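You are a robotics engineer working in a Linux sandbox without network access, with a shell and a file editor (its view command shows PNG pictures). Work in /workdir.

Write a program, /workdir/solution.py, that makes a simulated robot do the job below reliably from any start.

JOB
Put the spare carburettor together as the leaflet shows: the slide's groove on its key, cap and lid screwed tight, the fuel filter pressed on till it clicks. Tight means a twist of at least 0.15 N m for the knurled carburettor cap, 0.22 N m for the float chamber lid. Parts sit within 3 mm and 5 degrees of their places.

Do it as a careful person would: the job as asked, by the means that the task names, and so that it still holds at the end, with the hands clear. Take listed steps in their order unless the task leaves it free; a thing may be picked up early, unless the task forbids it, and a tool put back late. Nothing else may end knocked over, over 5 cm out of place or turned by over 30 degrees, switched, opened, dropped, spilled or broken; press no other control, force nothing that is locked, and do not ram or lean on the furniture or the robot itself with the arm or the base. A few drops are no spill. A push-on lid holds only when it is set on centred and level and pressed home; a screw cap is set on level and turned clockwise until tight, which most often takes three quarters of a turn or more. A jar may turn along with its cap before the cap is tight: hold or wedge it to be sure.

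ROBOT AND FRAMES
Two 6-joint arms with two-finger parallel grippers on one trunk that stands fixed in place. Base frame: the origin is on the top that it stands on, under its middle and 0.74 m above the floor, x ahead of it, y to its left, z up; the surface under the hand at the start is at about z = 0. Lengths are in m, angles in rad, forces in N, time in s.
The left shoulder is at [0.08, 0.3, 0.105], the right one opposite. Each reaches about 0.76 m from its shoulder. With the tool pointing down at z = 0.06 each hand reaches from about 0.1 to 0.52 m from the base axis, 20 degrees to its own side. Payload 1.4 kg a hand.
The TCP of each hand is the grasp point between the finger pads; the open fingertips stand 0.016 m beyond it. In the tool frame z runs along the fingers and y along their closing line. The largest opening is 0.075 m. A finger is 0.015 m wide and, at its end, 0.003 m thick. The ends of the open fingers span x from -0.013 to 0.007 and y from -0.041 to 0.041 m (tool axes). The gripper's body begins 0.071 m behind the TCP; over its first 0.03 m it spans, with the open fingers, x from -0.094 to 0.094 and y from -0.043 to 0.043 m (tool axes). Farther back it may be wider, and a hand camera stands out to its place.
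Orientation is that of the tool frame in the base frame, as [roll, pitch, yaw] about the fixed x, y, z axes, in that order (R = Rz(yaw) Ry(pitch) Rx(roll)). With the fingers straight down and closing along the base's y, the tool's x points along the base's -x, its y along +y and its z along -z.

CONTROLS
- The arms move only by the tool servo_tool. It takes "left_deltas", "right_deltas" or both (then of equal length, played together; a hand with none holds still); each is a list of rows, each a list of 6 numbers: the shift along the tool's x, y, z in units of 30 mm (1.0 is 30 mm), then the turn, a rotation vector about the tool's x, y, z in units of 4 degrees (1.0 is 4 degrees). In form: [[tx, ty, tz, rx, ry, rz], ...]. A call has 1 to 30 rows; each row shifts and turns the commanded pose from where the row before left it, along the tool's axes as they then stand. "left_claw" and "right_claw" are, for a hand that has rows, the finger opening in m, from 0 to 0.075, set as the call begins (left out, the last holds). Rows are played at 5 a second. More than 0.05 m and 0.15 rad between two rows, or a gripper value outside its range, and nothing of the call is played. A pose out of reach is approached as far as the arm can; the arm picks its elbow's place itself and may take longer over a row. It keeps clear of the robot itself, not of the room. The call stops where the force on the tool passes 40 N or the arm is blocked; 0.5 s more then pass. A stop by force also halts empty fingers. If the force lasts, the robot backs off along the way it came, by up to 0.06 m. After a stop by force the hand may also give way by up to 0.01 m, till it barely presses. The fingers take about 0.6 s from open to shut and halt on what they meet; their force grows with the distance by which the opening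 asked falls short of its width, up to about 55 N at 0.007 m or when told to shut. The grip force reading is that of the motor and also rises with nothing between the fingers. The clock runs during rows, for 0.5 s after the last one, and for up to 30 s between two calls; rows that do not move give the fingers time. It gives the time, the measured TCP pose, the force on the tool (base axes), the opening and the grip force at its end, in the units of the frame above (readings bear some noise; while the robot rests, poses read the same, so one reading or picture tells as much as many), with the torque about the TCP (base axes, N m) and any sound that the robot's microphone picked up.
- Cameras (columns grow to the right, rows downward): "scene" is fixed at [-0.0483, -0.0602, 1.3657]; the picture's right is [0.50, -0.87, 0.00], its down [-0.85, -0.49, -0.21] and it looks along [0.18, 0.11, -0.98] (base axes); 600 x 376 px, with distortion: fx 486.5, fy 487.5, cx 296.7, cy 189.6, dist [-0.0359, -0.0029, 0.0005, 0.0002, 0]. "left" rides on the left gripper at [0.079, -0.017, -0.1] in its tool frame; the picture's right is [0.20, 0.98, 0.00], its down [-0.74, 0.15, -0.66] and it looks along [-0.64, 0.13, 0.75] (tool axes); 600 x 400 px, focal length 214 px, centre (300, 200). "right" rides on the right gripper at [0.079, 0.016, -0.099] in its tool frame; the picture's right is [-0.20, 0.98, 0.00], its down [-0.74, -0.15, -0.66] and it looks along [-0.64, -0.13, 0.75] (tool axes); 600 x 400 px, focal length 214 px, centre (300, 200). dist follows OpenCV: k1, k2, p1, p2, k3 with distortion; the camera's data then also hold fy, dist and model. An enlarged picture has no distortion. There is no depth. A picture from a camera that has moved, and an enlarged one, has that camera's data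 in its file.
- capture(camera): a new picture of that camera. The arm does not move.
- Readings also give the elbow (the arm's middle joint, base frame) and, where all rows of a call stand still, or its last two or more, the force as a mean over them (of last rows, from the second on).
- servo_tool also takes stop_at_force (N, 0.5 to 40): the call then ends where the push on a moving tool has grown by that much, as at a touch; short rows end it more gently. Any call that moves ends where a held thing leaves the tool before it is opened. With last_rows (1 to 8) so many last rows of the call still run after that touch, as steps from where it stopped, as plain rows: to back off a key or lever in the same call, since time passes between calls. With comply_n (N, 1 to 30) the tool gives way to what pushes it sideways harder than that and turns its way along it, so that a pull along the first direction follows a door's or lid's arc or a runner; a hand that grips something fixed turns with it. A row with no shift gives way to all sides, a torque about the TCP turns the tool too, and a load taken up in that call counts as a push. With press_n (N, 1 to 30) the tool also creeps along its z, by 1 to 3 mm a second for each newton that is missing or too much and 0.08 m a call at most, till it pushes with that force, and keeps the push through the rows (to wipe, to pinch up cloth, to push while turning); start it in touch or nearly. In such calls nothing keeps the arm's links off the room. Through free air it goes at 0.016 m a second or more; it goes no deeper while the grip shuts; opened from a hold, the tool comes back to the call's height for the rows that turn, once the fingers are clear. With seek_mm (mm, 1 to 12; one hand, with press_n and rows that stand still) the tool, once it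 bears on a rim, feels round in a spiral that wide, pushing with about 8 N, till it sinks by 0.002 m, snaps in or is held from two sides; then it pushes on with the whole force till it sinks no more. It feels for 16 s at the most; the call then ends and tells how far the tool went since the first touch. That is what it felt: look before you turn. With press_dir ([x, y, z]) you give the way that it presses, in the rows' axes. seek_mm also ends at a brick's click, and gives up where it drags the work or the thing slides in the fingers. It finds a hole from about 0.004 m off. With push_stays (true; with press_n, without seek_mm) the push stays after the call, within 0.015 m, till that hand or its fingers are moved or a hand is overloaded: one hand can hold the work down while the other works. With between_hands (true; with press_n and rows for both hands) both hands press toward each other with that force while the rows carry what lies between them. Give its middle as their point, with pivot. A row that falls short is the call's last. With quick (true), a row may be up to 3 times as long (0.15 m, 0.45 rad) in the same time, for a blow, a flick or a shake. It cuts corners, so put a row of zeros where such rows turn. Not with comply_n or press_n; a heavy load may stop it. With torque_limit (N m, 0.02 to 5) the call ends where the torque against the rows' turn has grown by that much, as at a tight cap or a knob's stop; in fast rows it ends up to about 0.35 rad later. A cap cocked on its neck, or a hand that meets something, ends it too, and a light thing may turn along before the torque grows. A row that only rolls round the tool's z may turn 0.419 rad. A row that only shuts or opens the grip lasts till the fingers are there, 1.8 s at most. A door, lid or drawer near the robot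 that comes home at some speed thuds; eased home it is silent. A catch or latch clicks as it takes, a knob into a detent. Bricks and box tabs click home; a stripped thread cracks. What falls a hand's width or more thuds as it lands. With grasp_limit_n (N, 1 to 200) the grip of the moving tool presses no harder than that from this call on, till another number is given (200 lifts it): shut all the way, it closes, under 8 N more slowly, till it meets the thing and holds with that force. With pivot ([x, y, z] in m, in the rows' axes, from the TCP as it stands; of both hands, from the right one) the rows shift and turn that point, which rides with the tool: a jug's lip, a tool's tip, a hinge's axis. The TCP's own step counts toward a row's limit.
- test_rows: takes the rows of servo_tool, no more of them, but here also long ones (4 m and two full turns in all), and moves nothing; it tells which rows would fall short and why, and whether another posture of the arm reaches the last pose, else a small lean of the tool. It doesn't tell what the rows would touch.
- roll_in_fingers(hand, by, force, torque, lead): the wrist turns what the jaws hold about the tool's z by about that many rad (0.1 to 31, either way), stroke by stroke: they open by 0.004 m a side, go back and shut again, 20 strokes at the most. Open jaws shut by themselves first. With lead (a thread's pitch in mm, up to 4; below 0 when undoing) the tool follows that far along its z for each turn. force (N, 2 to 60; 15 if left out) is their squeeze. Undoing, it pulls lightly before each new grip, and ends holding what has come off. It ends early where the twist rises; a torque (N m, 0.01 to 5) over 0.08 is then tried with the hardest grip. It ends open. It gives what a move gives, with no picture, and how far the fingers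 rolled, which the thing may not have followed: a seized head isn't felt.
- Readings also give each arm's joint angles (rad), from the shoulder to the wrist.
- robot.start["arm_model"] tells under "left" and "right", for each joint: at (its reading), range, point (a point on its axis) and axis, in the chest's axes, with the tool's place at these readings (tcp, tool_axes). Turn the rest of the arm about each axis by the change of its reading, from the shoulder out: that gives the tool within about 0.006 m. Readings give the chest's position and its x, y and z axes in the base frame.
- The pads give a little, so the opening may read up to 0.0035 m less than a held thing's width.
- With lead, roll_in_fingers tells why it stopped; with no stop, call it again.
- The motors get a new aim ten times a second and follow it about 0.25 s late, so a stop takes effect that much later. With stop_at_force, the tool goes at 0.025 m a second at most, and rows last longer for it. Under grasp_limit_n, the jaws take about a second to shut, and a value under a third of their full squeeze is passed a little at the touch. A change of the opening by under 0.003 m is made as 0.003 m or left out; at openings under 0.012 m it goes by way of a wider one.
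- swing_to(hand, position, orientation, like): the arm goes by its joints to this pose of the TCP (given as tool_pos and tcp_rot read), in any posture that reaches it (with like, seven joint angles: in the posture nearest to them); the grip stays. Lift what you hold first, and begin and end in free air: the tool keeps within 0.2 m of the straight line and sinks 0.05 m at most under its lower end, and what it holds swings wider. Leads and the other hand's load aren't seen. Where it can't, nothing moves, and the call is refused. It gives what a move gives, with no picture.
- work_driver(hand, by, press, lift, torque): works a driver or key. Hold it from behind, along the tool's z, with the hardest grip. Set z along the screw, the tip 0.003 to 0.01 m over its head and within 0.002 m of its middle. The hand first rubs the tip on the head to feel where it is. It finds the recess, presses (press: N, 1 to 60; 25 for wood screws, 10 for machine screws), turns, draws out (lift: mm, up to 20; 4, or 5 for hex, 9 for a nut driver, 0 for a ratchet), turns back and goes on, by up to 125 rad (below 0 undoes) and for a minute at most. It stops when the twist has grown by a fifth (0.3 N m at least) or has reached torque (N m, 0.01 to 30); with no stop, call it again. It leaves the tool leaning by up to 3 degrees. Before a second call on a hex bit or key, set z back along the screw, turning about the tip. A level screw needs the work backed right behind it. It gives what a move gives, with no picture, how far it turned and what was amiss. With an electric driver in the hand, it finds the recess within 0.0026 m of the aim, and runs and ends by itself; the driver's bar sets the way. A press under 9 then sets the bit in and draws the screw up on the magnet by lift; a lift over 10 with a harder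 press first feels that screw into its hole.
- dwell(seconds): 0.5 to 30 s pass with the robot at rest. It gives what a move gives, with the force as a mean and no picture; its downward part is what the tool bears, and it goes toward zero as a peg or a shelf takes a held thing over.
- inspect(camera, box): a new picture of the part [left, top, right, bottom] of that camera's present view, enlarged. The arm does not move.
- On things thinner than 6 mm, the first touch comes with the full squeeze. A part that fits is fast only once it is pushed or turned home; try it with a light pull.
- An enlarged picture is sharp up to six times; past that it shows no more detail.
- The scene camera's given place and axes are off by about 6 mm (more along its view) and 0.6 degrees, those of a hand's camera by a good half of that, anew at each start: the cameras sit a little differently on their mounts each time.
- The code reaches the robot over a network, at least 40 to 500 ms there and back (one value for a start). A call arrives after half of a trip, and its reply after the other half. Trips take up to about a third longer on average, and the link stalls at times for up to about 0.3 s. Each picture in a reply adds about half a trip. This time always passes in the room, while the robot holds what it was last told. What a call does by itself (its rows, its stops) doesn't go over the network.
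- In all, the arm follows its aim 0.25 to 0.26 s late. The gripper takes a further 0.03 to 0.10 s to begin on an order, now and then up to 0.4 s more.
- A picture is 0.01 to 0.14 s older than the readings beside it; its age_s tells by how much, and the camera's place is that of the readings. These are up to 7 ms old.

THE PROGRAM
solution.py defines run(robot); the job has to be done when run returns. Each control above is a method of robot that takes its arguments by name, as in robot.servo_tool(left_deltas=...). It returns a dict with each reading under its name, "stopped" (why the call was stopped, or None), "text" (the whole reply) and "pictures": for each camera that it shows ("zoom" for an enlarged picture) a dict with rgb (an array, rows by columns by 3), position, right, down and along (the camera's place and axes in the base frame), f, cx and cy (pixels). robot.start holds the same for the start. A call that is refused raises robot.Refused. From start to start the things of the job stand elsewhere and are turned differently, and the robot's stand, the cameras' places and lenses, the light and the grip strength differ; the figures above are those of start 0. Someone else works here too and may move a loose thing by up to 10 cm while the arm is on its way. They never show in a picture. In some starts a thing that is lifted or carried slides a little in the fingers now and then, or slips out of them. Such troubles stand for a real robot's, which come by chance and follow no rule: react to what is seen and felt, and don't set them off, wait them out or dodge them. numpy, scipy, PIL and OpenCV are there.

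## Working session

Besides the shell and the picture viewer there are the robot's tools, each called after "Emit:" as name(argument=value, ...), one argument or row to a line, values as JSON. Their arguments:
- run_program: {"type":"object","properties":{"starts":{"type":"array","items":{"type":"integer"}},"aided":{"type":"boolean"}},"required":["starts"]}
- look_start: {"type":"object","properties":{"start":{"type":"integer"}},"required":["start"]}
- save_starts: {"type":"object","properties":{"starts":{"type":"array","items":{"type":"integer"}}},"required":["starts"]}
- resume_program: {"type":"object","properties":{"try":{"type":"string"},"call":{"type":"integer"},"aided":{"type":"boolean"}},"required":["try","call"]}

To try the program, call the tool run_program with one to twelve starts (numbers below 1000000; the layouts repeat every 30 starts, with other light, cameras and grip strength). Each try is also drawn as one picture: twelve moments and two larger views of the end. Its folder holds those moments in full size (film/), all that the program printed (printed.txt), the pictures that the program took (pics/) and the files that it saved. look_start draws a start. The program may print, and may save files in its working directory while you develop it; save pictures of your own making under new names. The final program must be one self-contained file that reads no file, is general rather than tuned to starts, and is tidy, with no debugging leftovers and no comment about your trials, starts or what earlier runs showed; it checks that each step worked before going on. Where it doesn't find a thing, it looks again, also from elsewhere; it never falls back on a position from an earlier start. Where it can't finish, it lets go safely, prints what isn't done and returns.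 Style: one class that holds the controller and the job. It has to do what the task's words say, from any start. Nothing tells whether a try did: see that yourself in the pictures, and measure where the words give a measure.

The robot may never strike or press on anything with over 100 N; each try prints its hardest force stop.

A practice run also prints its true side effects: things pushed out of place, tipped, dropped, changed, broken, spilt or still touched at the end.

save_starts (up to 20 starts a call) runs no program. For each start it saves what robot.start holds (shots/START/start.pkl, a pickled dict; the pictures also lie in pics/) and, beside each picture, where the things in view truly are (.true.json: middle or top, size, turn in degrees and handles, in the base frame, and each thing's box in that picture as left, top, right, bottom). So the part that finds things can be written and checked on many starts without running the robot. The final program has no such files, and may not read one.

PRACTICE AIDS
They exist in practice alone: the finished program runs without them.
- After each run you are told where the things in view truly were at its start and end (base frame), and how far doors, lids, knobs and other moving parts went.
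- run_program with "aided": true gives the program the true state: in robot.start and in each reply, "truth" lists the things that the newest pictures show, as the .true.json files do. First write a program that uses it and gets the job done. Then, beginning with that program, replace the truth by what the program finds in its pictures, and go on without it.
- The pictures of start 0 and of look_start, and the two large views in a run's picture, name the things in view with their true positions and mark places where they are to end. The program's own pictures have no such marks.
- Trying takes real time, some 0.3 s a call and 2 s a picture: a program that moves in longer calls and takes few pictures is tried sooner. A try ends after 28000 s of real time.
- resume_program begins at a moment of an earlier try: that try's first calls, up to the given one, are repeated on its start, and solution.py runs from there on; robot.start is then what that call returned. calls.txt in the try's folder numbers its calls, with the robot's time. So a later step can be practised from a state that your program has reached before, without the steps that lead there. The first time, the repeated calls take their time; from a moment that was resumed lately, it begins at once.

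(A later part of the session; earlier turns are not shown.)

```bash
cd /workdir; cat src/k_core.py
```

```text
class Trouble(Exception):
    """Something that keeps the job from going on."""


class Assembler:
    """The controller of both arms, what they know of the table, and the job."""

    HANDS = {'left': 1, 'right': -1}

    def __init__(self, robot):
        self.robot, self.state = robot, robot.start
        self.arms = {}
        for hand in self.HANDS:
            arm = build_arm(robot.start['arm_model'][hand], robot.start['chest position'])
            picture = robot.start['pictures'][hand]
            camera = pose(1000 * np.array(picture['position']),
                          np.array([picture[k] for k in ('right', 'down', 'along')]).T)
            arm.update(mount=from_six(to_six(inv(self.reading(hand)) @ camera)),
                       aim=self.reading(hand), sightings=[], snags=[], load=None)
            self.arms[hand] = arm
        self.body, self.fitted, self.active, self.last_seen = None, [], None, {}
        self.things = {'leaflet': (shift(385, 40), join((shift(0, -150), LEAFLET), (shift(0, 150), LEAFLET)))}

    # -------------------------------------------------------------- readings

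    def reading(self, hand):
        return pose(1000 * np.array(self.state[hand + '_tool_pos']),
                    Rotation.from_euler('xyz', self.state[hand + '_tcp_rot']).as_matrix())

    def angles(self, hand):
        return angles_of(self.arms[hand], self.reading(hand))

    def tool(self, hand):
        """Where the tool truly is, as far as the arm's errors are known."""
        return tool_at(self.arms[hand], self.angles(hand), self.arms[hand]['errors'])

    def gap(self, hand):
        return 1000 * self.state[hand + '_finger_gap']

    def squeeze(self, hand):
        return self.state[hand + '_finger_force']

    # -------------------------------------------------------------- moving

    def play(self, hand, way, wait=1, gap=None, **options):
        """Sends the tool through the poses, given as read; False if it didn't get through."""
        arm = self.arms[hand]
        way = np.concatenate([[arm['aim']], np.reshape(way, (-1, 4, 4))])
        way = np.concatenate([way[:1]] + [steps(A, B, 45, 0.145) for A, B in chain(way)] + [way[-1:]] * wait)
        rows = (to_six(inv(way[:-1]) @ way[1:]) / np.repeat([30, 4 * DEG], 3)).round(5).tolist()
        if gap is not None:
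            options[hand + '_claw'] = float(np.clip(gap, 0, 75)) / 1000
        for first in range(0, len(rows), 30):
            self.state = self.robot.servo_tool(**{hand + '_deltas': rows[first:first + 30]}, **options)
            if 'out of reach' in self.state['text']:
                arm['snags'].append(angles_of(arm, way[-1]))
            if self.state['stopped'] or 'out of reach' in self.state['text']:
                arm['aim'] = self.reading(hand)
                return False
        arm['aim'] = way[-1]
        return True

    def follow(self, hand, way, **options):
        """Takes the tool through the true poses."""
        arm = self.arms[hand]
        return self.play(hand, tool_at(arm, solve(arm, way)), **options)

    def line(self, hand, goal, step=15.0, **options):
        """Takes the tool straight to the true pose, by that many mm a row."""
        self.arms[hand]['aim'] = self.reading(hand)
        return self.follow(hand, steps(self.tool(hand), goal, step, step / 200), **options)

    def set_gap(self, hand, gap, **options):
        self.play(hand, [], wait=4, gap=gap, **options)

    def obstacles(self, hand, without=()):
        """What this hand has to keep clear of, but the table and its own arm; the other arm is parked."""
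        pieces = [item for name, item in self.things.items() if name not in without]
        pieces.append((shift(*np.mean([base_of(arm)[:2, 3] for arm in self.arms.values()], 0)), POLE))
        for other, arm in self.arms.items():
            pieces.append((shift(*base_of(arm)[:2, 3]), ARM_BASE))
            if other != hand:
                q = self.parked(other)
                P = np.vstack([place(tool_at(arm, q, arm['errors']), gripper_points(75)), *upper_arm(arm, q)])
                ways = unit(corners((-1, 0, 1), (-1, 0, 1), (-1, 0, 1)))
                pieces.append((shift(), shape(hulls=[P[(P @ ways.T).argmax(0)] + 25 * ways])))
        return join(*pieces)

    def room(self, hand, q, points, solid, floor=0.0):
        """Clearance of the arm and of these points of the tool at each set of joint angles."""
        arm = self.arms[hand]
        tool = tool_at(arm, q, arm['errors'])
        P = place(tool, points)
        wrist = place(tool @ inv(arm['tip']) @ turn(X, -q[..., 5]) @ turn(Z, -q[..., 4]), WRIST)
        shoulder, elbow = (joint[..., None, :] for joint in upper_arm(arm, q))
        along = np.clip(((P - shoulder) * (elbow - shoulder)).sum(-1) / arm['links'][2, 0] ** 2, 0, 1)
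        own = norm(P - shoulder - along[..., None] * (elbow - shoulder), axis=-1).min(-1) - 38
        return np.min([own, P[..., 2].min(-1) - floor, clearance(solid, np.concatenate([P, wrist], -2)),
                       clearance(solid, elbow) - 60], 0)

    def carried_points(self, hand):
        points, load = gripper_points(self.gap(hand)), self.arms[hand]['load']
        return points if load is None else np.vstack([points, place(load['grip'], load['points'])])

    def route(self, hand, start, goal):
        """Joint angles, row by row, of a way through free air, high over the table; None if there is none."""
        arm, points, solid = self.arms[hand], self.carried_points(hand), self.obstacles(hand)
        stops = []
        for q in (start, goal):
            stops += [q + (0, *lift, 0, 0) for lift in ((-.15, 0, 0), (-.3, 0, 0), (-.5, .3, .1), (-.7, .3, .2))]
            stops += [solve(arm, move @ tool_at(arm, q, arm['errors'])) for move in shift(z=np.array([25, 60]))]
            stops += [np.r_[q[0], self.parked(hand)[1:5], roll] for roll in (start[5], goal[5])]
        stops = np.vstack([start, goal, np.clip(stops, arm['limits'][:, 0] + 0.03, arm['limits'][:, 1] - 0.03)])
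        least = np.full(len(stops), 3.0)
        least[:2] = np.minimum(3, self.room(hand, stops[:2], points, solid) - 0.5)
        costs = np.floor(norm((stops[:, None] - stops) / (.05, .05, .06, .1, .1, .13), axis=2)) + 1
        legs = {}
        while True:
            total, onward = dijkstra(costs.T, indices=1, return_predecessors=True)
            if total[0] == np.inf:
                return None
            path = [0]
            while path[-1] != 1:
                path.append(onward[path[-1]])
            fresh = [leg for leg in chain(path) if leg not in legs]
            if not fresh:
                return np.vstack([legs[leg] for leg in chain(path)])
            for i, j in fresh:
                way = legs[i, j] = np.linspace(stops[i], stops[j], int(costs[i, j]) + 1)[1:]
                room = self.room(hand, way, points, solid)
                height = place(tool_at(arm, way, arm['errors']), points)[..., 2].min(-1)
                costs[i, j] += (np.maximum(25 - room, 0) ** 2).sum() / 20 + np.maximum(65 - height, 0).sum() / 4
                if room.min() < min(least[i], least[j]):
                    costs[i, j] = np.inf

    def travel(self, hand, goal):
        """Goes to the joint angles through free air; False if the arm doesn't get there."""
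        arm = self.arms[hand]
        way = self.route(hand, self.angles(hand), goal)
        if way is None:
            self.debug('NO ROUTE')
        arm['aim'] = self.reading(hand)
        there = way is not None and self.play(hand, tool_at(arm, way), wait=2)
        if not there and 'left the tool' not in self.state['text']:
            arm['snags'].append(goal)
        return there

    def parked(self, hand):
        arm = self.arms[hand]
        return solve(arm, shift(*base_of(arm)[:2, 3]) @ turn(Z, 0.3 * self.HANDS[hand])
                     @ shift(250, 0, 200) @ turn(Y, -0.3) @ DOWN)

    def park(self, hand):
        for _ in range(3):
            if np.abs(self.angles(hand) - self.parked(hand)).max() < 0.1 or self.travel(hand, self.parked(hand)):
                return
            self.line(hand, shift(z=20) @ self.tool(hand), 5)
        raise Trouble(f'the {hand} arm finds no way back')

    def make_way(self, hand):
        """Parks the other arm."""
        self.active = hand
        self.park('right' if hand == 'left' else 'left')

    def feasible(self, hand, goals, gap, least, floor=0.0, without=(), slack=0.04):
        """Joint angles for the tool poses, and which of them can be taken with that clearance."""
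        q = solve(self.arms[hand], goals)
        good = joint_room(self.arms[hand], q) > slack
        good[good] = self.room(hand, q[good], gripper_points(gap), self.obstacles(hand, without), floor) > least
        return q, good

    # -------------------------------------------------------------- seeing

    def view(self, hand, points=None, margin=0.0, box=None):
        """A picture of the hand's camera, enlarged to the points if any are given."""
        arm = self.arms[hand]
        camera = self.tool(hand) @ arm['mount']
        if points is not None:
            whole = self.robot.start['pictures'][hand]
            uv = project(dict(camera=camera, f=whole['f'], centre=np.array([300, 200])), points)
            margin *= whole['f'] / norm(points.mean(0) - camera[:3, 3])
            half = np.clip(((np.ptp(uv, axis=0) / 2 + margin) / (3, 2)).max(), 17, 100)
            half = round(half) * np.array([3, 2])
            middle = np.clip(((uv.min(0) + uv.max(0)) / 2).round(), half, (600, 400) - half)
            box = np.r_[middle - half, middle + half]
        if box is None:
            picture = self.robot.capture(camera=hand)['pictures'][hand]
        else:
            picture = self.robot.inspect(camera=hand, box=[int(b) for b in box])['pictures']['zoom']
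        return make_view(picture, camera, join((self.tool(hand), gripper_cover(self.gap(hand)))))

    def find_mount(self, hand):
        """Corrects the camera's place on the hand by the fingers' outlines at three openings."""
        arm = self.arms[hand]
        views, edges = [], []
        for gap, box in ((74, (195, 135, 405, 275)), (35, (237, 140, 363, 224)), (6, (246, 140, 354, 212))):
            self.set_gap(hand, gap)
            views.append(dict(self.view(hand, box=box), camera=arm['mount'], cover=shape()))
            edges.append(finger_edges(self.gap(hand)))
        guesses = [shift(x * 0.75, y, x * 0.65) for x, y in zip(*grid((-5, 0, 5), (-4, 0, 4)))]
        fits = [fit_edges(views, edges, T, (2, 1.5, 1, .6, .4, .3), (4, 4, 4, .004, .004, .004)) for T in guesses]
        T, score = max(fits, key=lambda fit: fit[1])
        arm['mount'] = inv(T) @ arm['mount']
        return score

    def note_sighting(self, hand, seen, known):
        """Adds a sighting of a thing whose pose is known, and fits the arm's errors anew."""
        arm = self.arms[hand]
        seen = inv(self.tool(hand)) @ seen
        spread = np.repeat([0.3, 0.0014], 3) * max(1, norm(seen[:3, 3] - arm['mount'][:3, 3]) / 180) ** 2
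        arm['sightings'].append((self.angles(hand), seen, known, spread))
        arm['errors'] = fit_errors(arm, arm['sightings'])

    def framed(self, hand, tools, points, border):
        """From which of the tool poses the camera has all the points in its picture."""
        Q = place(inv(tools @ self.arms[hand]['mount']), points)
        uv = Q[..., :2] / np.maximum(Q[..., 2:], 1) * self.robot.start['pictures'][hand]['f']
        behind_fingers = uv[..., 1] > np.abs(uv[..., 0]) - 20 - border
        return ((np.abs(uv) < np.array([300, 200]) - border).all(-1) & ~behind_fingers).all(-1)

    def set_body(self, T):
        """Takes note of where the body stands, with the parts that are in it so far."""
        self.body = shift(*T[:2, 3]) @ turn(Z, np.arctan2(T[1, 0], T[0, 0]))
        self.things['body'] = (self.body, join((shift(), BODY), *((seat_of(n), PARTS[n]['shape']) for n in self.fitted)))

    def sight_body(self, hand, guess):
        """Finds the body by its colours, then by its edges; gives the best guess of its pose."""
        sightings = len(self.arms[hand]['sightings'])
        view = self.view(hand, place(guess, np.vstack([PLATE, (0, 30, 94)])), 10 if sightings > 2 else 40)
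        starts, pixels = [guess] if sightings else [], plate_pixels(view, guess[:3, 3])
        if pixels is not None:
            rough = [guess]
            if self.body is None:
                middle, size, angle = cv2.minAreaRect(np.float32(ground(view, pixels, 9)[:, :2]))
                yaw = angle * DEG + PI / 2 * (size[0] > size[1])
                rough = [shift(*middle) @ turn(Z, yaw + half) for half in (0, PI)]
                guess = shift(*middle)
            starts += [fit_edges([mask_view(view, pixels)], PLATE_RIM, T, (30, 20, 12, 8, 5, 3, 2),
                                 (10, 10, 10, .02, .02, .1), 4)[0] for T in rough]
        fits = [fit_edges([view], BODY, start, (3, 2.5, 2, 1.5, 1, 1, .6, .5, .4)) for start in starts]
        T, score = max(fits, key=lambda fit: fit[1], default=(guess, 0.0))
        self.debug('body', view, BODY, T, score, to_six(inv(guess) @ T) * [1, 1, 1, 57, 57, 57], np.array([f[1] for f in fits]))
        if score < 0.48:
            return guess
        if self.body is None:
            self.set_body(T)
            self.things['walls'] = (self.body, WALLS)
        self.note_sighting(hand, T @ shift(z=60), self.body @ shift(z=60))
        return self.body

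    def calibrate(self, hand):
        """Learns the arm's errors by looking at the carburettor body from many postures."""
        arm = self.arms[hand]
        guess = shift(215, 25) if self.body is None else self.body
        yaw, lean, side, back, height = grid(np.arange(-180, 180, 15) * DEG, np.arange(-20, 31, 10) * DEG,
                                             np.array([-20, 0, 20]) * DEG, (0, 30, 60), (90, 130, 170))
        tried = np.zeros((0, 6))
        while len(arm['sightings']) < 9 and len(tried) < 18:
            bearing = np.arctan2(*(guess[:3, 3] - arm['links'][0])[1::-1])
            goals = (shift(*guess[:2, 3], 40) @ turn(Z, bearing + yaw) @ turn(Y, -lean) @ turn(X, side)
                     @ shift(-back, 0, height) @ DOWN)
            fresh = len(arm['sightings']) < 3
            keep = self.framed(hand, goals, place(guess, np.vstack([PLATE, (0, 30, 75)])), 18 if fresh else 4)
            q, good = self.feasible(hand, goals[keep], 0, 25, 90 if self.body is not None else 125, slack=0.06)
            novelty = norm((q[:, None] - tried) * (1, 2, 2, 2, 1.5, 0.7), axis=2).min(1, initial=9)
            if not arm['sightings']:
                novelty = np.minimum(novelty, 0.5) + (height / 300 - np.abs(side) - 0.3 * np.abs(yaw))[keep]
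            if not good.any():
                break
            tried = np.vstack([tried, q[np.where(good, novelty, -np.inf).argmax()]])
            if self.travel(hand, tried[-1]):
                guess = self.sight_body(hand, guess)
        if len(arm['sightings']) < 4:
            raise Trouble(f'the {hand} camera does not find the carburettor body')

    def look_at(self, hand, point, reach, floor, way=0.0):
        """Takes the camera to where it has the point before the fingers, about reach mm off.

        way: how far the view should come from the side rather than from the arm's base.
        """
        yaw, lean, far = grid(np.arange(-180, 180, 15) * DEG, np.arange(-10, 46, 5) * DEG, (0.8, 1, 1.2))
        bearing = np.arctan2(*(point - self.arms[hand]['links'][0])[1::-1])
        goals = pose(point) @ turn(Z, bearing + yaw) @ turn(Y, -lean) @ shift(-5, 0, reach * far) @ DOWN
        q, good = self.feasible(hand, goals, self.gap(hand), 15, floor)
        cost = 0.3 * np.abs(wrap(yaw - way)) + np.abs(lean) + np.abs(far - 1)
        return any(self.travel(hand, q[k]) for k in np.flatnonzero(good)[np.argsort(cost[good])][:3])

    def look_down(self, hand, point, sides=Z[None], elsewhere=False):
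        """Takes the camera close over the point, as nearly in one of these directions from it as it can."""
        yaw, lean, back, height = grid(YAWS[::2], np.arange(-20, 21, 10) * DEG, (0, 20, 40, 60), (30, 50))
        goals = pose(point) @ turn(Z, yaw) @ turn(Y, lean) @ shift(back, 0, height) @ DOWN
        q, good = self.feasible(hand, goals, self.gap(hand), 8)
        good &= self.framed(hand, goals, point + corners((-20, 20), (-20, 20), (0,)), 5)
        eye = unit((goals @ self.arms[hand]['mount'])[:, :3, 3] - point)
        far = norm(q - self.angles(hand), axis=1)
        cost = np.maximum(np.arccos((eye @ sides.T).max(1)), 17 * DEG) + (np.abs(far - 1.2) / 4 if elsewhere else far / 20)
        return any(self.travel(hand, q[k]) for k in np.flatnonzero(good)[np.argsort(cost[good])][:3])
```

```bash
cd /workdir; cat src/l_find.py src/l_plan.py
```

```text
    # -------------------------------------------------------------- finding

    def lookout(self, hand, reach, bearing):
        """A point on the table at that distance from the arm's base; the bearing in degrees grows outward."""
        base = shift(*base_of(self.arms[hand])[:2, 3])
        return place(base @ turn(Z, self.HANDS[hand] * bearing * DEG), [reach * X])[0]

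    def overlook(self, hand, point, way=0.0):
        """Takes the hand, with shut fingers, high over the point."""
        self.make_way(hand)
        if self.gap(hand) > 3:
            self.set_gap(hand, 0)
        return self.look_at(hand, point, 170, 90, way)

    def find_furniture(self):
        """Finds the two boards with their stands, and the leaflet."""
        views = []
        for lookouts in ((250, -45), (290, 0), (250, 40)), ((380, -40), (380, 15), (170, 0)):
            for hand in sorted(self.HANDS, key=lambda hand: hand != self.active):
                views += [self.view(hand) for spot in lookouts if self.overlook(hand, self.lookout(hand, *spot))]
            solid = join(self.things['body'], self.things['walls'])
            boards, leaflet = find_boards(views, solid), find_leaflet(views, solid, self.body[0, 3] + 140)
            if leaflet is not None:
                self.things['leaflet'] = (leaflet, LEAFLET)
            self.debug('furniture', None, None, None, len(views), [to_six(T)[[0, 1, 5]] * (1, 1, 57) for T in boards + [leaflet] if T is not None])
            if len(boards) == 2 and leaflet is not None:
                break
        for view in views:
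            self.debug('wide', view)
        if len(boards) < 2:
            raise Trouble('the two parts boards are not to be seen')
        for hand, T in zip(self.HANDS, boards):
            self.things[hand + ' board'], self.things[hand + ' stands'] = (T, BOARD), (T, STANDS[hand])

    def flats(self):
        """The tops that a part may rest on: their poses and half sizes."""
        left, right = (self.things[hand + ' board'][0] for hand in self.HANDS)
        return [(left @ shift(z=9), (95, 100)), (right @ shift(z=9), (95, 100)),
                (right @ WASHER_STAND, (32, 14)), (self.body @ shift(z=12), (61, 81.5))]

    def missing(self):
        return [name for name in PARTS if name not in self.things and name not in self.fitted]

    def middle(self, name):
        return place(self.things[name][0], [PARTS[name]['length'] / 2 * Z])[0]

    def identify(self, hand, spot, names, least=0.46):
        """Takes note of the one of these parts that shows at the spot, if any does."""
        view = behind(self.view(hand, spot[None], 48), self.things['body'])
        fits = [(*recognise(view, name, spot, self.flats()), name) for name in names]
        fits = [(T, score, name) for T, score, name in fits if colour_share(view, name, T) > 0.45]
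        T, score, name = max(fits, key=lambda fit: fit[1], default=(None, 0.0, None))
        self.debug('spot', view, name and PARTS[name]['shape'], T, score, name, spot, T is not None and tilt_of(T) / DEG)
        if score > least:
            self.things[name] = (oriented(view, T) if name == 'slide' else T, PARTS[name]['shape'])

    def scan(self, hand):
        """Takes note of the missing parts that the camera sees from where it is."""
        view = self.view(hand, box=(90, 0, 510, 280))
        self.debug('survey', view)
        shown = open_table(view, self.obstacles(hand, ('right stands',)))
        seen = list(place(self.body, np.linspace((-51, -35, 13), (-51, 35, 13), 5)))
        for name in PARTS:
            for spot in spots_of(view, shown, name)[:5] if name in self.missing() and name != 'needle' else ():
                known = seen + [self.middle(other) for other in PARTS if other in self.things]
                clear = clearance(join(self.things['walls']), spot[None]) > 40
                if clear and name in self.missing() and norm((np.array(known) - spot)[:, :2], axis=1).min() > 18:
                    seen.append(spot)
                    self.identify(hand, spot, [n for n in BRASS if n not in self.fitted] if name in BRASS else [name])

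    def examine(self, name, elsewhere):
        """Looks at the part from above to be sure how it lies; if it isn't there, it is forgotten."""
        spot = self.last_seen[name] = self.middle(name)
        hand = 'left' if spot[1] > self.body[1, 3] else 'right'
        if self.things[name][0][2, 3] > 45 or name == 'needle' and tilt_of(self.things[name][0]) < 0.3:
            return True
        self.make_way(hand)
        self.set_gap(hand, 0)
        axis = self.things[name][0][:3, 2]
        sides = unit(np.array([Z + axis, Z - axis])) if name == 'slide' and abs(axis[2]) < 0.5 else Z[None]
        if self.look_down(hand, np.r_[spot[:2], 45], sides, elsewhere) or self.look_at(hand, spot, 90, 55):
            del self.things[name]
            self.identify(hand, spot, [name], 0.36)
        return name in self.things

    def search(self, names):
        """Looks over the table until these parts are found, first where they were last seen; False if not."""
        for way in (0.0, 0.9, -0.9):
            stops = [(hand, self.lookout(hand, *spot)) for hand in self.HANDS for spot in LOOKOUTS]
            while stops:
                wanted = [name for name in names if name not in self.things]
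                if not wanted:
                    return True
                name = wanted[0]
                hand = 'left' if PARTS[name]['site'] is TOWER else 'right'
                if name in self.last_seen:
                    stops.sort(key=lambda stop: norm(stop[1] - self.last_seen[name]))
                else:
                    stops.sort(key=lambda stop: stop[0] != hand)
                hand, point = stops.pop(0)
                if self.overlook(hand, point, way):
                    self.scan(hand)
        return all(name in self.things for name in names)

    # -------------------------------------------------------------- planning

    def ease(self, hand, name, tools, stages, spare):
        """How easily the tool takes each pose, 1 at best; minus infinity where it cannot.

        A stage is a rise, a way back along the fingers, the openings and the clearance needed there.
        spare: mm of clearance to have on top of that, with some play in the joints to match.
        """
        arm, solid = self.arms[hand], self.obstacles(hand, (name,))
        merit = np.full(len(tools), 1.0)
        for rise, back, gaps, least in stages:
            some = np.flatnonzero(merit > 0)
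            q = solve(arm, shift(z=rise) @ tools[some] @ shift(z=-back))
            merit[some] = np.minimum(merit[some], (joint_room(arm, q) - 0.03 * (1 + spare)) / 0.3)
            for snag in arm['snags']:
                merit[some[norm(q - snag, axis=1) < 0.3]] = 0
            q, some = q[merit[some] > 0], some[merit[some] > 0]
            room = self.room(hand, q, np.vstack([gripper_points(gap) for gap in gaps]), solid) - least - spare
            merit[some] = np.minimum(merit[some], np.minimum(room, 0.5 + room / 8))
        return np.where(merit > 0, merit - 0.03 / np.maximum(merit, 0.01) - tilt_of(tools @ DOWN), -np.inf)

    def pick_ease(self, hand, name, tools, spare=1.2, margin=8):
        """How easily the part is taken or laid down with these tool poses; the arm's own side is best."""
        width = PARTS[name]['width']
        gap = min(75, width + margin)
        stages = (0, 0, (gap, width), 0), (0, BACK, (gap,), 2), (LIFT, 0, (gap,), 2)
        across = np.maximum(-self.HANDS[hand] * tools[:, 1, 3] - 100, 0)
        return self.ease(hand, name, tools, stages, spare) - across / 300

    def seat_ease(self, hand, name, grasps, spare=1.0):
        """How easily the part is put in with these grasps, and the height for letting it go."""
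        part = PARTS[name]
        merits = []
        for drop in part['drops']:
            gaps = (part['width'], part['width'] + 8)
            stages = (0, 0, gaps, 0), (max(part['mouth'] + 10 - drop, 22), 0, gaps, 2)
            merits.append(self.ease(hand, name, self.body @ seat_of(name, drop) @ grasps, stages, spare)
                          - (drop - part['drops'][0]) / 8)
        return np.max(merits, 0), np.array(part['drops'])[np.argmax(merits, 0)]

    def grasp_table(self, name, T=None):
        """The merit of each hand and grasp for the part resting at T, or else for putting it in."""
        grasps = grasps_of(name)
        tools = (self.body if T is None else T) @ grasps
        askew = 0.05 if T is None or tilt_of(T) > 0.7 else np.sin(tilt_of(T)) + 0.05
        some = (-tools[..., 2, 2] > np.cos(66 * DEG)) & (np.abs(tools[..., 2, 1]) < askew)
        table = np.full((2, *some.shape), -np.inf)
        for k, hand in enumerate(self.HANDS):
            table[k, some] = (self.seat_ease(hand, name, grasps[some])[0] if T is None
                              else self.pick_ease(hand, name, tools[some]))
        return table - np.resize(DEPTHS, table.shape[-1]) / 20

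    def free_spots(self, name):
        """A few places on the table or on a board, with room about them and within easy reach."""
        P = corners(np.arange(160, 461, 20), np.arange(-480, 481, 20), (0,))
        boards = [hand + ' board' for hand in self.HANDS if hand + ' board' in self.things]
        room = clearance(self.obstacles(None, (name, *boards)), P[:, None] + 12 * Z)
        for board in boards:
            inside = ((95, 100) - np.abs(place(inv(self.things[board][0]), P)[:, :2])).min(1)
            room = np.minimum(room, np.abs(inside) + 15 * (inside > 0))
            P[inside > 0, 2] = 9
        spots = []
        for arm in self.arms.values():
            merit = np.minimum(room, 70) - np.abs(norm(P[:, :2] - base_of(arm)[:2, 3], axis=1) - 290) / 5 - np.abs(P[:, 1]) / 20
            merit[room < PARTS[name]['radius'] + 25] = -np.inf
            for _ in range(3):
                if merit.max() > -np.inf:
                    spots.append(P[merit.argmax()])
                    merit[norm(P - spots[-1], axis=1) < 90] = -np.inf
        return spots

    def plan(self, name):
        """The hand and grasp for the part, and where to lay it down if it can't go in from where it is; or None."""
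        T, thing = self.things[name]
        upright = tilt_of(T) < 0.7
        keyed = name == 'slide' and upright
        poses = [T if upright else levelled(T)]
        if name == 'spring' and not upright:
            poses.append(levelled(reversed_of(name, T)))
        starts = np.array([self.grasp_table(name, T) for T in poses])

        def spun(table):
            return table if keyed else table.max(-3, keepdims=True)

        final = spun(self.grasp_table(name))
        merit, rest = starts + final - (np.inf if name == 'slide' and not upright else 0), None
        ways = [resting(name, 0, yaw) for yaw in YAWS[::9 if keyed else 36] if name not in ('needle', 'filter')]
        ways += [resting(name, PI / 2, yaw) for yaw in YAWS[::2] if name != 'washer' and not keyed]
        rests = [pose(spot) @ way for spot in self.free_spots(name) for way in ways] if merit.max() < -2.5 else []
        if rests:
            tables = np.array([spun(self.grasp_table(name, T)) for T in rests])
            worth = np.array([(table + final).max() if name != 'slide' or tilt_of(T) < 0.7 else -np.inf
                              for T, table in zip(rests, tables)])
            onward = np.array([((table + tables).reshape(len(rests), -1).max(1) + worth).max() for table in tables])
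            worth = np.maximum(worth, onward - 3) - 1
            k = np.argmax([(starts + table).max() for table in tables] + worth)
            if (starts + tables[k]).max() + worth[k] > merit.max():
                merit, rest = starts + tables[k] + worth[k], rests[k]
        if merit.max() == -np.inf:
            self.debug('NO PLAN')
            return None
        start, hand, *grasp = np.unravel_index(merit.argmax(), merit.shape)
        self.debug('plan', None, None, None, name, list(self.HANDS)[hand], np.degrees([YAWS[grasp[0]], LEANS[grasp[1]]]), grasp[2], merit.max(), starts[(start, hand, *grasp)], None if rest is None else (rest[:3, 3], rest[:3, 2]))
        self.things[name] = (poses[start], thing)
        return list(self.HANDS)[hand], grasps_of(name)[tuple(grasp)], rest
```

```bash
cd /workdir; cat src/m_handle.py src/n_job.py
```

```text
    # -------------------------------------------------------------- measuring

    def part_view(self, hand, name, T, margin):
        """An enlarged picture of the part, made ready for fitting its edges."""
        points = place(T, hull_points(PARTS[name]['shape']))
        view = self.view(hand, points, margin)
        return spring_view(view, points.mean(0)) if name == 'spring' else view

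    def measure_lying(self, hand, name):
        """Measures from close by where the part rests; if it isn't there, it is forgotten."""
        T, thing = self.things.pop(name)
        self.last_seen[name] = T[:3, 3]
        view = self.part_view(hand, name, T, 14)
        view = behind(view, *(item for key, item in self.things.items() if key == 'body' or 'stands' in key))
        loose = 0.02 if tilt_of(T) < 0.05 else 0.08
        leeway = (4, 4, 1, loose, loose, .3)
        if name == 'spring' and T[2, 3] < 45:
            T, leeway = bedded(name, T, view['camera'][:3, 3], self.flats()), (4, 4, .02, .005, .005, .3)
        fits = [fit_part(view, thing, start, (1.2, 1, .7, .5, .4, .3), leeway)
                for start in [T] + slide_about(view, thing, T[None], 10)]
        T0 = T
        T, score = max(fits, key=lambda fit: fit[1])
        if name == 'slide' and score > 0.35:
            T = oriented(view, T)
            if tilt_of(T) < 0.7:
                T, score = fit_edges([view], KEYED_SLIDE, T, (.4, .3, .25), leeway, 0.6)
        self.debug('lying ' + name, view, thing, T, score, to_six(inv(T0) @ T) * [1, 1, 1, 57, 57, 57])
        if score > 0.35:
            self.things[name] = (T, thing)
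        return name in self.things

    def holding(self, hand):
        """Whether the fingers still have their load; if not, it is forgotten."""
        load = self.arms[hand]['load']
        if load is None:
            return False
        if self.gap(hand) > PARTS[load['name']]['width'] - 4.5 and self.squeeze(hand) > 1:
            self.last_seen[load['name']] = self.tool(hand)[:3, 3]
            return True
        self.debug('LOST', None, None, None, load['name'], self.gap(hand), self.squeeze(hand))
        self.arms[hand]['load'] = None
        return False

    def measure_held(self, hand):
        """Measures how the part sits in the fingers; False if it is no longer there."""
        if not self.holding(hand):
            return False
        load, tool = self.arms[hand]['load'], self.tool(hand)
        name, grip = load['name'], load['grip']
        view = behind(self.part_view(hand, name, tool @ grip, 9), self.things['body'])
        thing = KEYED_SLIDE if load['keyed'] else PARTS[name]['shape']
        T, score = fit_held(view, thing, tool, grip, 0.02 if name == 'spring' else 0.7)
        self.debug('held ' + name, view, thing, tool @ T, score, to_six(T @ inv(grip))[3:] * 57, (T - grip)[:3, 3], self.gap(hand), self.squeeze(hand))
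        if score > 0.35:
            load['grip'] = T
        return True

    def measure_body(self, hand):
        """The body's pose as this hand sees it from where it is."""
        load, thing = self.arms[hand]['load'], self.things['body'][1]
        view = self.view(hand, place(self.body, LANDMARKS), 5)
        if load is not None:
            view = behind(view, (self.tool(hand) @ load['grip'], PARTS[load['name']]['shape']))
        middle = shift(z=75)
        thing = join((inv(middle), thing))
        T, score = fit_edges([view], thing, self.body @ middle, (2, 1.5, 1, 1, .6, .5, .4), (2, 2, 1, .001, .001, .01))
        self.debug('body', view, thing, T, score, to_six(inv(self.body @ middle) @ T) * [1, 1, 1, 57, 57, 57])
        T = T @ inv(middle)
        if score < 0.42:
            return self.body
        moved = to_six(inv(self.body) @ T)
        if norm(moved[:2]) > 2.5 or abs(moved[5]) > 2 * DEG:
            self.set_body(T)
        return T

    def pose_on_site(self, hand, name):
        """Looks at the part's place on the body; gives the pose in which it sits there, or None."""
        part = PARTS[name]
        top = place(self.body @ seat_of(name), [part['length'] * Z])[0]
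        for look in range(3):
            if not self.look_down(hand, top, elsewhere=look > 0):
                continue
            body = self.measure_body(hand)
            view = self.part_view(hand, name, body @ seat_of(name, part['seat'] + 5), 10)
            view = behind(view, (body, self.things['body'][1]))
            T, score = fit_on_site(view, name, body)
            self.debug('site ' + name, view, part['shape'], T, score, to_six(inv(body @ seat_of(name)) @ T) * [1, 1, 1, 57, 57, 57])
            if score > 0.4:
                return self.body @ inv(body) @ T
        return None

    # -------------------------------------------------------------- handling

    def settle(self, hand, goal, **options):
        """Goes straight to the true pose and makes up for what the soft joints leave over."""
        arm = self.arms[hand]
        if not self.line(hand, goal, wait=2, **options):
            return False
        want = arm['aim']
        for _ in range(2):
            miss = to_six(inv(self.reading(hand)) @ want)
            if not 0.4 < norm(miss[:3]) < 4:
                break
            self.play(hand, arm['aim'] @ from_six(miss), wait=2)
        self.debug('settle', None, None, None, to_six(inv(self.reading(hand)) @ want) * [1, 1, 1, 57, 57, 57])
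        arm['aim'] = want
        return norm((self.reading(hand) - want)[:3, 3]) < 4

    def rise(self, hand, by):
        return self.line(hand, shift(z=by) @ self.tool(hand), 6, wait=2)

    def grip(self, hand, name):
        """Shuts the fingers on the part; False if they don't meet it. The brittle washer is met bit by bit."""
        part = PARTS[name]
        if name != 'washer':
            self.play(hand, [], wait=8, gap=0, grasp_limit_n=part.get('squeeze', 200))
            return abs(self.gap(hand) - part['width'] + 1) < 3
        for gap in part['width'] + np.arange(1.2, -3.3, -0.15):
            self.set_gap(hand, gap + 4)
            self.set_gap(hand, gap)
            if self.squeeze(hand) > 3:
                return True
        return False

    def let_go(self, hand):
        load, self.arms[hand]['load'] = self.arms[hand]['load'], None
        part = PARTS[load['name']]
        self.things[load['name']] = (self.tool(hand) @ load['grip'], part['shape'])
        self.set_gap(hand, part['width'] + 8)

    def pick(self, hand, name, grasp):
        """Takes the part with that grasp and lifts it; False if it has to be found or planned anew."""
        arm, part, planned = self.arms[hand], PARTS[name], self.things[name][0]
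        roomy = self.pick_ease(hand, name, (planned @ grasp)[None], 2, 16)[0] > -np.inf
        gap = part['width'] + (16 if roomy else 8)
        self.make_way(hand)
        self.set_gap(hand, gap, grasp_limit_n=200)
        if not self.travel(hand, solve(arm, planned @ grasp @ shift(z=-BACK))):
            return False
        for back in (14, 0):
            ready = self.measure_lying(hand, name)
            if ready:
                T = self.things[name][0]
                moved = to_six(inv(planned) @ T)
                ready = (norm(moved[:3]) < 12 and norm(moved[3:]) < 12 * DEG
                         and self.pick_ease(hand, name, (T @ grasp)[None], 0)[0] > -np.inf
                         and self.settle(hand, T @ grasp @ shift(z=-back), step=8))
            if not ready:
                self.line(hand, planned @ grasp @ shift(z=-BACK))
                return False
        taken = self.tool(hand)
        gripped = self.grip(hand, name)
        self.debug('grip', None, None, None, self.gap(hand), self.squeeze(hand))
        if not gripped:
            self.set_gap(hand, gap)
            self.line(hand, taken @ shift(z=-BACK))
            return False
        grip = inv(taken) @ self.things.pop(name)[0]
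        grip[1, 3] -= place(grip, place(inv(grip), [PADS]) * Z)[0, 1]
        arm['load'] = dict(name=name, grip=grip, points=hull_points(part['shape']), rested=T,
                           keyed=name == 'slide' and tilt_of(T) < 0.7)
        self.rise(hand, LIFT)
        return self.measure_held(hand)

    def lay_down(self, hand, rest=None):
        """Lays the held part down at that pose, or else as it lay before: there or on any free spot."""
        arm = self.arms[hand]
        load = arm['load']
        name, rested = load['name'], load['rested']
        way = resting(name, PI / 2 * (tilt_of(rested) > 0.7 or name == 'needle'))
        rests = [rest] * (rest is not None) + [rested]
        for rest in rests + [pose(spot) @ turn(Z, yaw) @ way for spot in self.free_spots(name) for yaw in YAWS[::6]]:
            goals = rest @ turn(Z, YAWS[:1 if load['keyed'] else None])
            merit = self.pick_ease(hand, name, goals @ inv(load['grip']), 0)
            rest = goals[merit.argmax()]
            there = merit.max() > -np.inf and self.travel(hand, solve(arm, shift(z=LIFT) @ rest @ inv(load['grip'])))
            if there or not self.holding(hand):
                break
        else:
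            raise Trouble(f'there is nowhere to lay the {name} down')
        if not self.measure_held(hand):
            return
        tool = rest @ inv(load['grip'])
        self.settle(hand, shift(z=6) @ tool, step=8)
        self.line(hand, shift(z=-0.7) @ tool, 2, wait=2)
        if self.holding(hand):
            self.let_go(hand)
        self.line(hand, tool @ shift(z=-BACK), 8, wait=2)

    def sink(self, hand, start, goal):
        """Lowers the tool in short steps, steering the part's end onto its line; False once something holds it back."""
        arm = self.arms[hand]
        lags, trim = [(self.tool(hand) - start)[2, 3]], np.zeros(3)
        for T in steps(start, goal, 1.6, 0.1):
            self.follow(hand, T)
            miss = ((self.tool(hand) - T) @ arm['load']['grip'])[:3, 3]
            lags.append(miss[2])
            if self.state['stopped'] or lags[-1] > np.median(lags) + 2.2:
                self.debug('blocked', None, None, None, (T - goal)[2, 3], miss, trim, np.array(lags))
                return False
            step = np.clip(trim + 0.7 * miss * (1, 1, 0), -2.5, 2.5) - trim
            trim, arm['aim'] = trim + step, pose(step) @ arm['aim']
            self.debug('steer', None, None, None, miss, trim)
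        self.debug('sunk', None, None, None, np.array(lags))
        return True

    def press(self, hand, tool_at_height):
        """Presses the held part straight down, harder and harder, then eases off; True if it clicked.

        Each soft joint is sent past its place by as much as its share of the push bends it.
        """
        arm = self.arms[hand]
        grip = arm['load']['grip']

        def pushing(force):
            off = inv(tool_at_height(0) @ grip) @ self.tool(hand) @ grip
            q = solve(arm, tool_at_height(off[2, 3]))
            heights = [(tool_at(arm, q + step * np.eye(6), arm['errors']) @ grip)[:, 2, 3] for step in (0, 0.001)]
            return tool_at(arm, q - np.multiply.outer(force, np.subtract(*heights) / -STIFFNESS)), off

        for force in np.arange(2, 36, 2.0):
            steady = self.play(hand, pushing(force)[0], wait=3)
            clicked, off = 'snap' in self.state['text'], pushing(force)[1]
            self.press_line(hand, force, off)
            if clicked or not steady or norm(off[:2, 3]) > 9 or tilt_of(off) > 12 * DEG:
                break
        self.play(hand, pushing(np.linspace(force * steady, 0, 8))[0], wait=3)
        return clicked or 'snap' in self.state['text']

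    def insert(self, hand):
        """Sets the held part into or onto its place, and lets go of it if it goes in."""
        arm = self.arms[hand]
        load = arm['load']
        name, part = load['name'], PARTS[load['name']]
        spins = turn(Z, YAWS[:1 if name == 'slide' else None])
        merit, drops = self.seat_ease(hand, name, spins @ inv(load['grip']), 0)
        spin, drop = spins[merit.argmax()], drops[merit.argmax()]
        self.debug('seat ease', None, None, None, merit.max(), drop)
        if merit.max() == -np.inf or not self.travel(
                hand, solve(arm, self.body @ seat_of(name, part['mouth'] + 10) @ spin @ inv(load['grip']))):
            self.debug('NO WAY')
            return
        for ahead, aside in NUDGES[:None if name in ('needle', 'spring') else 5]:
            ways = unit(self.tool(hand)[:3, 1] * (1, 1, 0))
            nudge = pose((aside * ways + ahead * np.cross(ways, Z)) * part.get('nudge', 0.8))
            if name == 'slide':
                spin = turn(Z, 4 * DEG * (ahead + 2 * aside))

            def tool_at_height(z):
                return nudge @ body @ seat_of(name, z) @ spin @ inv(load['grip'])

            for over in (8, 6):
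                body = self.measure_body(hand)
                if not self.measure_held(hand):
                    return
                self.settle(hand, tool_at_height(part['mouth'] + over), step=5)
            sunk = self.sink(hand, tool_at_height(part['mouth'] + over), tool_at_height(drop + 8 * (name == 'filter')))
            clicked = name == 'filter' and self.press(hand, tool_at_height)
            before = load['grip']
            if not self.measure_held(hand):
                return
            T = self.tool(hand) @ load['grip']
            high, caught = (inv(body @ seat_of(name, drop)) @ T)[2, 3], tilt_of(inv(before) @ load['grip']) > 2.5 * DEG
            self.debug('inserted', None, None, None, high, drop, clicked, caught)
            if caught and name == 'washer':
                self.line(hand, pose(-1.5 * unit(T[:3, 2] * (1, 1, 0))) @ self.tool(hand), 1, wait=2)
            if clicked or name != 'filter' and high < (1.5 if not sunk or caught and 'twist' in part else 3.5):
                self.let_go(hand)
                self.rise(hand, 22)
                return
            self.rise(hand, part['mouth'] + 9 - drop - high)

    # -------------------------------------------------------------- screwing

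    def screw_tool(self, axis, z, yaw):
        """The tool's pose about a cap whose lower end is at the height z."""
        return axis @ shift(z=z + 7.5) @ turn(Z, yaw) @ DOWN @ shift(0, 0, -12.5)

    def stroke_range(self, hand, name):
        """The longest run of yaws through which the open hand turns freely about the part, clockwise."""
        part, yaws = PARTS[name], np.arange(360, -360, -5) * DEG
        free = np.ones(len(yaws), bool)
        for z, margin, least in ((part['seat'], 0, 1.5), (part['seat'], 15, 2.5), (part['seat'] + 22, 8, 3)):
            tools = self.screw_tool(self.body @ part['site'], z, yaws)
            free &= self.feasible(hand, tools, part['width'] + margin, least, without=(name,), slack=0.08)[1]
        runs = np.split(np.arange(len(yaws)), np.flatnonzero(np.diff(free)) + 1)
        return max((yaws[run] for run in runs if free[run[0]]), key=len, default=yaws[:0])[:45]

    def twist(self, hand):
        return self.state[hand + '_wrist_torque'][2]

    def turned_from(self, hand, axis, yaw):
        """How far the tool has turned clockwise about the axis from that yaw."""
        return (yaw - np.arctan2(*(inv(axis) @ self.tool(hand) @ DOWN)[1::-1, 0]) + 0.3) % (2 * PI) - 0.3

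    def tighten(self, hand, name, tools, idle):
        """Goes through the tool poses while the twist lasts; True once that is well over what the part needs."""
        for step, tool in enumerate(tools):
            self.follow(hand, tool, wait=2)
            self.state_line(hand, 'tighten')
            twist = self.twist(hand) - idle
            if twist > PARTS[name]['twist'] + (0.17 if step < 25 else 0.05):
                return True
            if step > 3 and twist < 0.08:
                break
        return False

    def screw(self, name):
        """Turns the part on its neck down, stroke by stroke, until it is tight.

        False if it isn't there or sits cocked; one that binds in the first stroke is turned back off.
        """
        part = PARTS[name]
        hand, yaws = max(((hand, self.stroke_range(hand, name)) for hand in self.HANDS), key=lambda item: len(item[1]))
        self.debug('strokes', None, None, None, hand, np.degrees(yaws[[0, -1]]))
        z, gap = part['drops'][0], part['width'] + 9
        self.things[name] = (self.body @ seat_of(name, z), part['shape'])
        self.make_way(hand)
        self.set_gap(hand, gap, grasp_limit_n=200)
        if len(yaws) < 8 or not self.travel(
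                hand, solve(self.arms[hand], self.screw_tool(self.body @ part['site'], z + 22, yaws[0]))):
            raise Trouble(f'no hand can turn the {name}')
        way = np.linspace(yaws[0], yaws[-1], int((yaws[0] - yaws[-1]) / 0.135) + 2)
        turned, idle, tight = 0.0, [0.06], False
        for _ in range(int(6 * 2 * PI / np.ptp(way))):
            if self.measure_lying(hand, name) and tilt_of(self.things[name][0]) < 4 * DEG:
                axis = shift(*self.things[name][0][:2, 3]) @ pose(R=self.body[:3, :3])
            elif not turned:
                break
            self.settle(hand, self.screw_tool(axis, z, way[0]), step=6)
            self.play(hand, [], wait=5, gap=0)
            sunk = np.maximum(z - (way[0] - way) / (2 * PI), part['seat'])
            free = self.follow(hand, self.screw_tool(axis, sunk - 0.4, way)[1:], torque_limit=part['twist'] + 0.1)
            self.state_line(hand, 'stroke')
            stroke = self.turned_from(hand, axis, way[0])
            turned += stroke
            z = max(z - stroke / (2 * PI), part['seat'])
            if free:
                idle.append(self.twist(hand))
            else:
                onward = np.arange(way[0] - stroke - 2 * DEG, way[-1], -2 * DEG)
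                tight = self.tighten(hand, name, self.screw_tool(axis, z - 0.4, onward), np.median(idle))
            back = self.screw_tool(axis, z, way[way[0] - way < max(self.turned_from(hand, axis, way[0]), 0.01)][::-1])
            if tight and turned == stroke:
                self.follow(hand, back, wait=2)
                turned, tight = 0.0, False
            self.set_gap(hand, gap)
            self.things[name] = (axis @ shift(z=z), part['shape'])
            self.debug('turned', None, None, None, turned / DEG, z, tight, np.median(idle))
            if tight or not turned:
                break
            self.follow(hand, back, wait=2)
        self.rise(hand, 22)
        if turned and not tight:
            raise Trouble(f'the {name} turns without getting tight')
        return tight

    # -------------------------------------------------------------- the job

    def prepare(self):
        """Learns both arms' errors and where everything stands."""
        for hand in self.HANDS:
            self.park(hand)
        for hand in self.HANDS:
            self.make_way(hand)
            self.find_mount(hand)
            self.calibrate(hand)
        self.find_furniture()
        self.things['needle'] = (self.things['left board'][0] @ NEEDLE_STAND, PARTS['needle']['shape'])
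        self.things['washer'] = (self.things['right board'][0] @ WASHER_STAND, PARTS['washer']['shape'])
        self.search(list(PARTS)[::-1])

    def bring(self, name, again):
        """One go at taking the part from where it lies to its place; False if it can't be there yet."""
        if not self.search([name]):
            raise Trouble(f'the {name} is not to be seen')
        if not self.examine(name, again):
            return False
        plan = self.plan(name)
        if plan is None:
            for arm in self.arms.values():
                arm['snags'].clear()
            return False
        hand, grasp, rest = plan
        if not self.pick(hand, name, grasp):
            return False
        if rest is None:
            self.insert(hand)
            if not self.holding(hand):
                return True
        self.lay_down(hand, rest)
        return False

    def is_home(self, name):
        """Checks the part by its twist, its click, or its look; if it isn't home, notes how it sits."""
        part, set_in = PARTS[name], name in self.things
        if set_in and (self.screw(name) if 'twist' in part else name == 'filter'):
            return True
        T = self.pose_on_site(self.active, name)
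        if T is None:
            self.things.pop(name, None)
            return set_in and 'leeway' in part and not self.search([name])
        self.things[name] = (T, part['shape'])
        off = inv(self.body @ seat_of(name)) @ T
        return 'leeway' in part and off[2, 3] < part['leeway'] and tilt_of(off) < 8 * DEG

    def fit(self, name):
        if not any(self.bring(name, go > 0) and self.is_home(name) for go in range(20)):
            raise Trouble(f'the {name} does not go in')
        self.things.pop(name, None)
        self.fitted.append(name)
        self.set_body(self.body)

    def clear_away(self):
        """Lays down what is still held and takes both hands out of the way."""
        for hand in sorted(self.HANDS, key=lambda hand: hand != self.active):
            try:
                if self.holding(hand):
                    self.lay_down(hand)
                self.park(hand)
            except (Trouble, self.robot.Refused) as trouble:
                print(f'The {hand} hand stays where it is: {trouble}')

    def do_job(self):
        try:
            self.prepare()
            for name in PARTS:
                self.fit(name)
        except (Trouble, self.robot.Refused) as trouble:
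            print(f'Stopped: {trouble}')
        self.clear_away()
        undone = [name for name in PARTS if name not in self.fitted]
        print('Not fitted: ' + ', '.join(undone) if undone else 'The carburettor is put together.')
```

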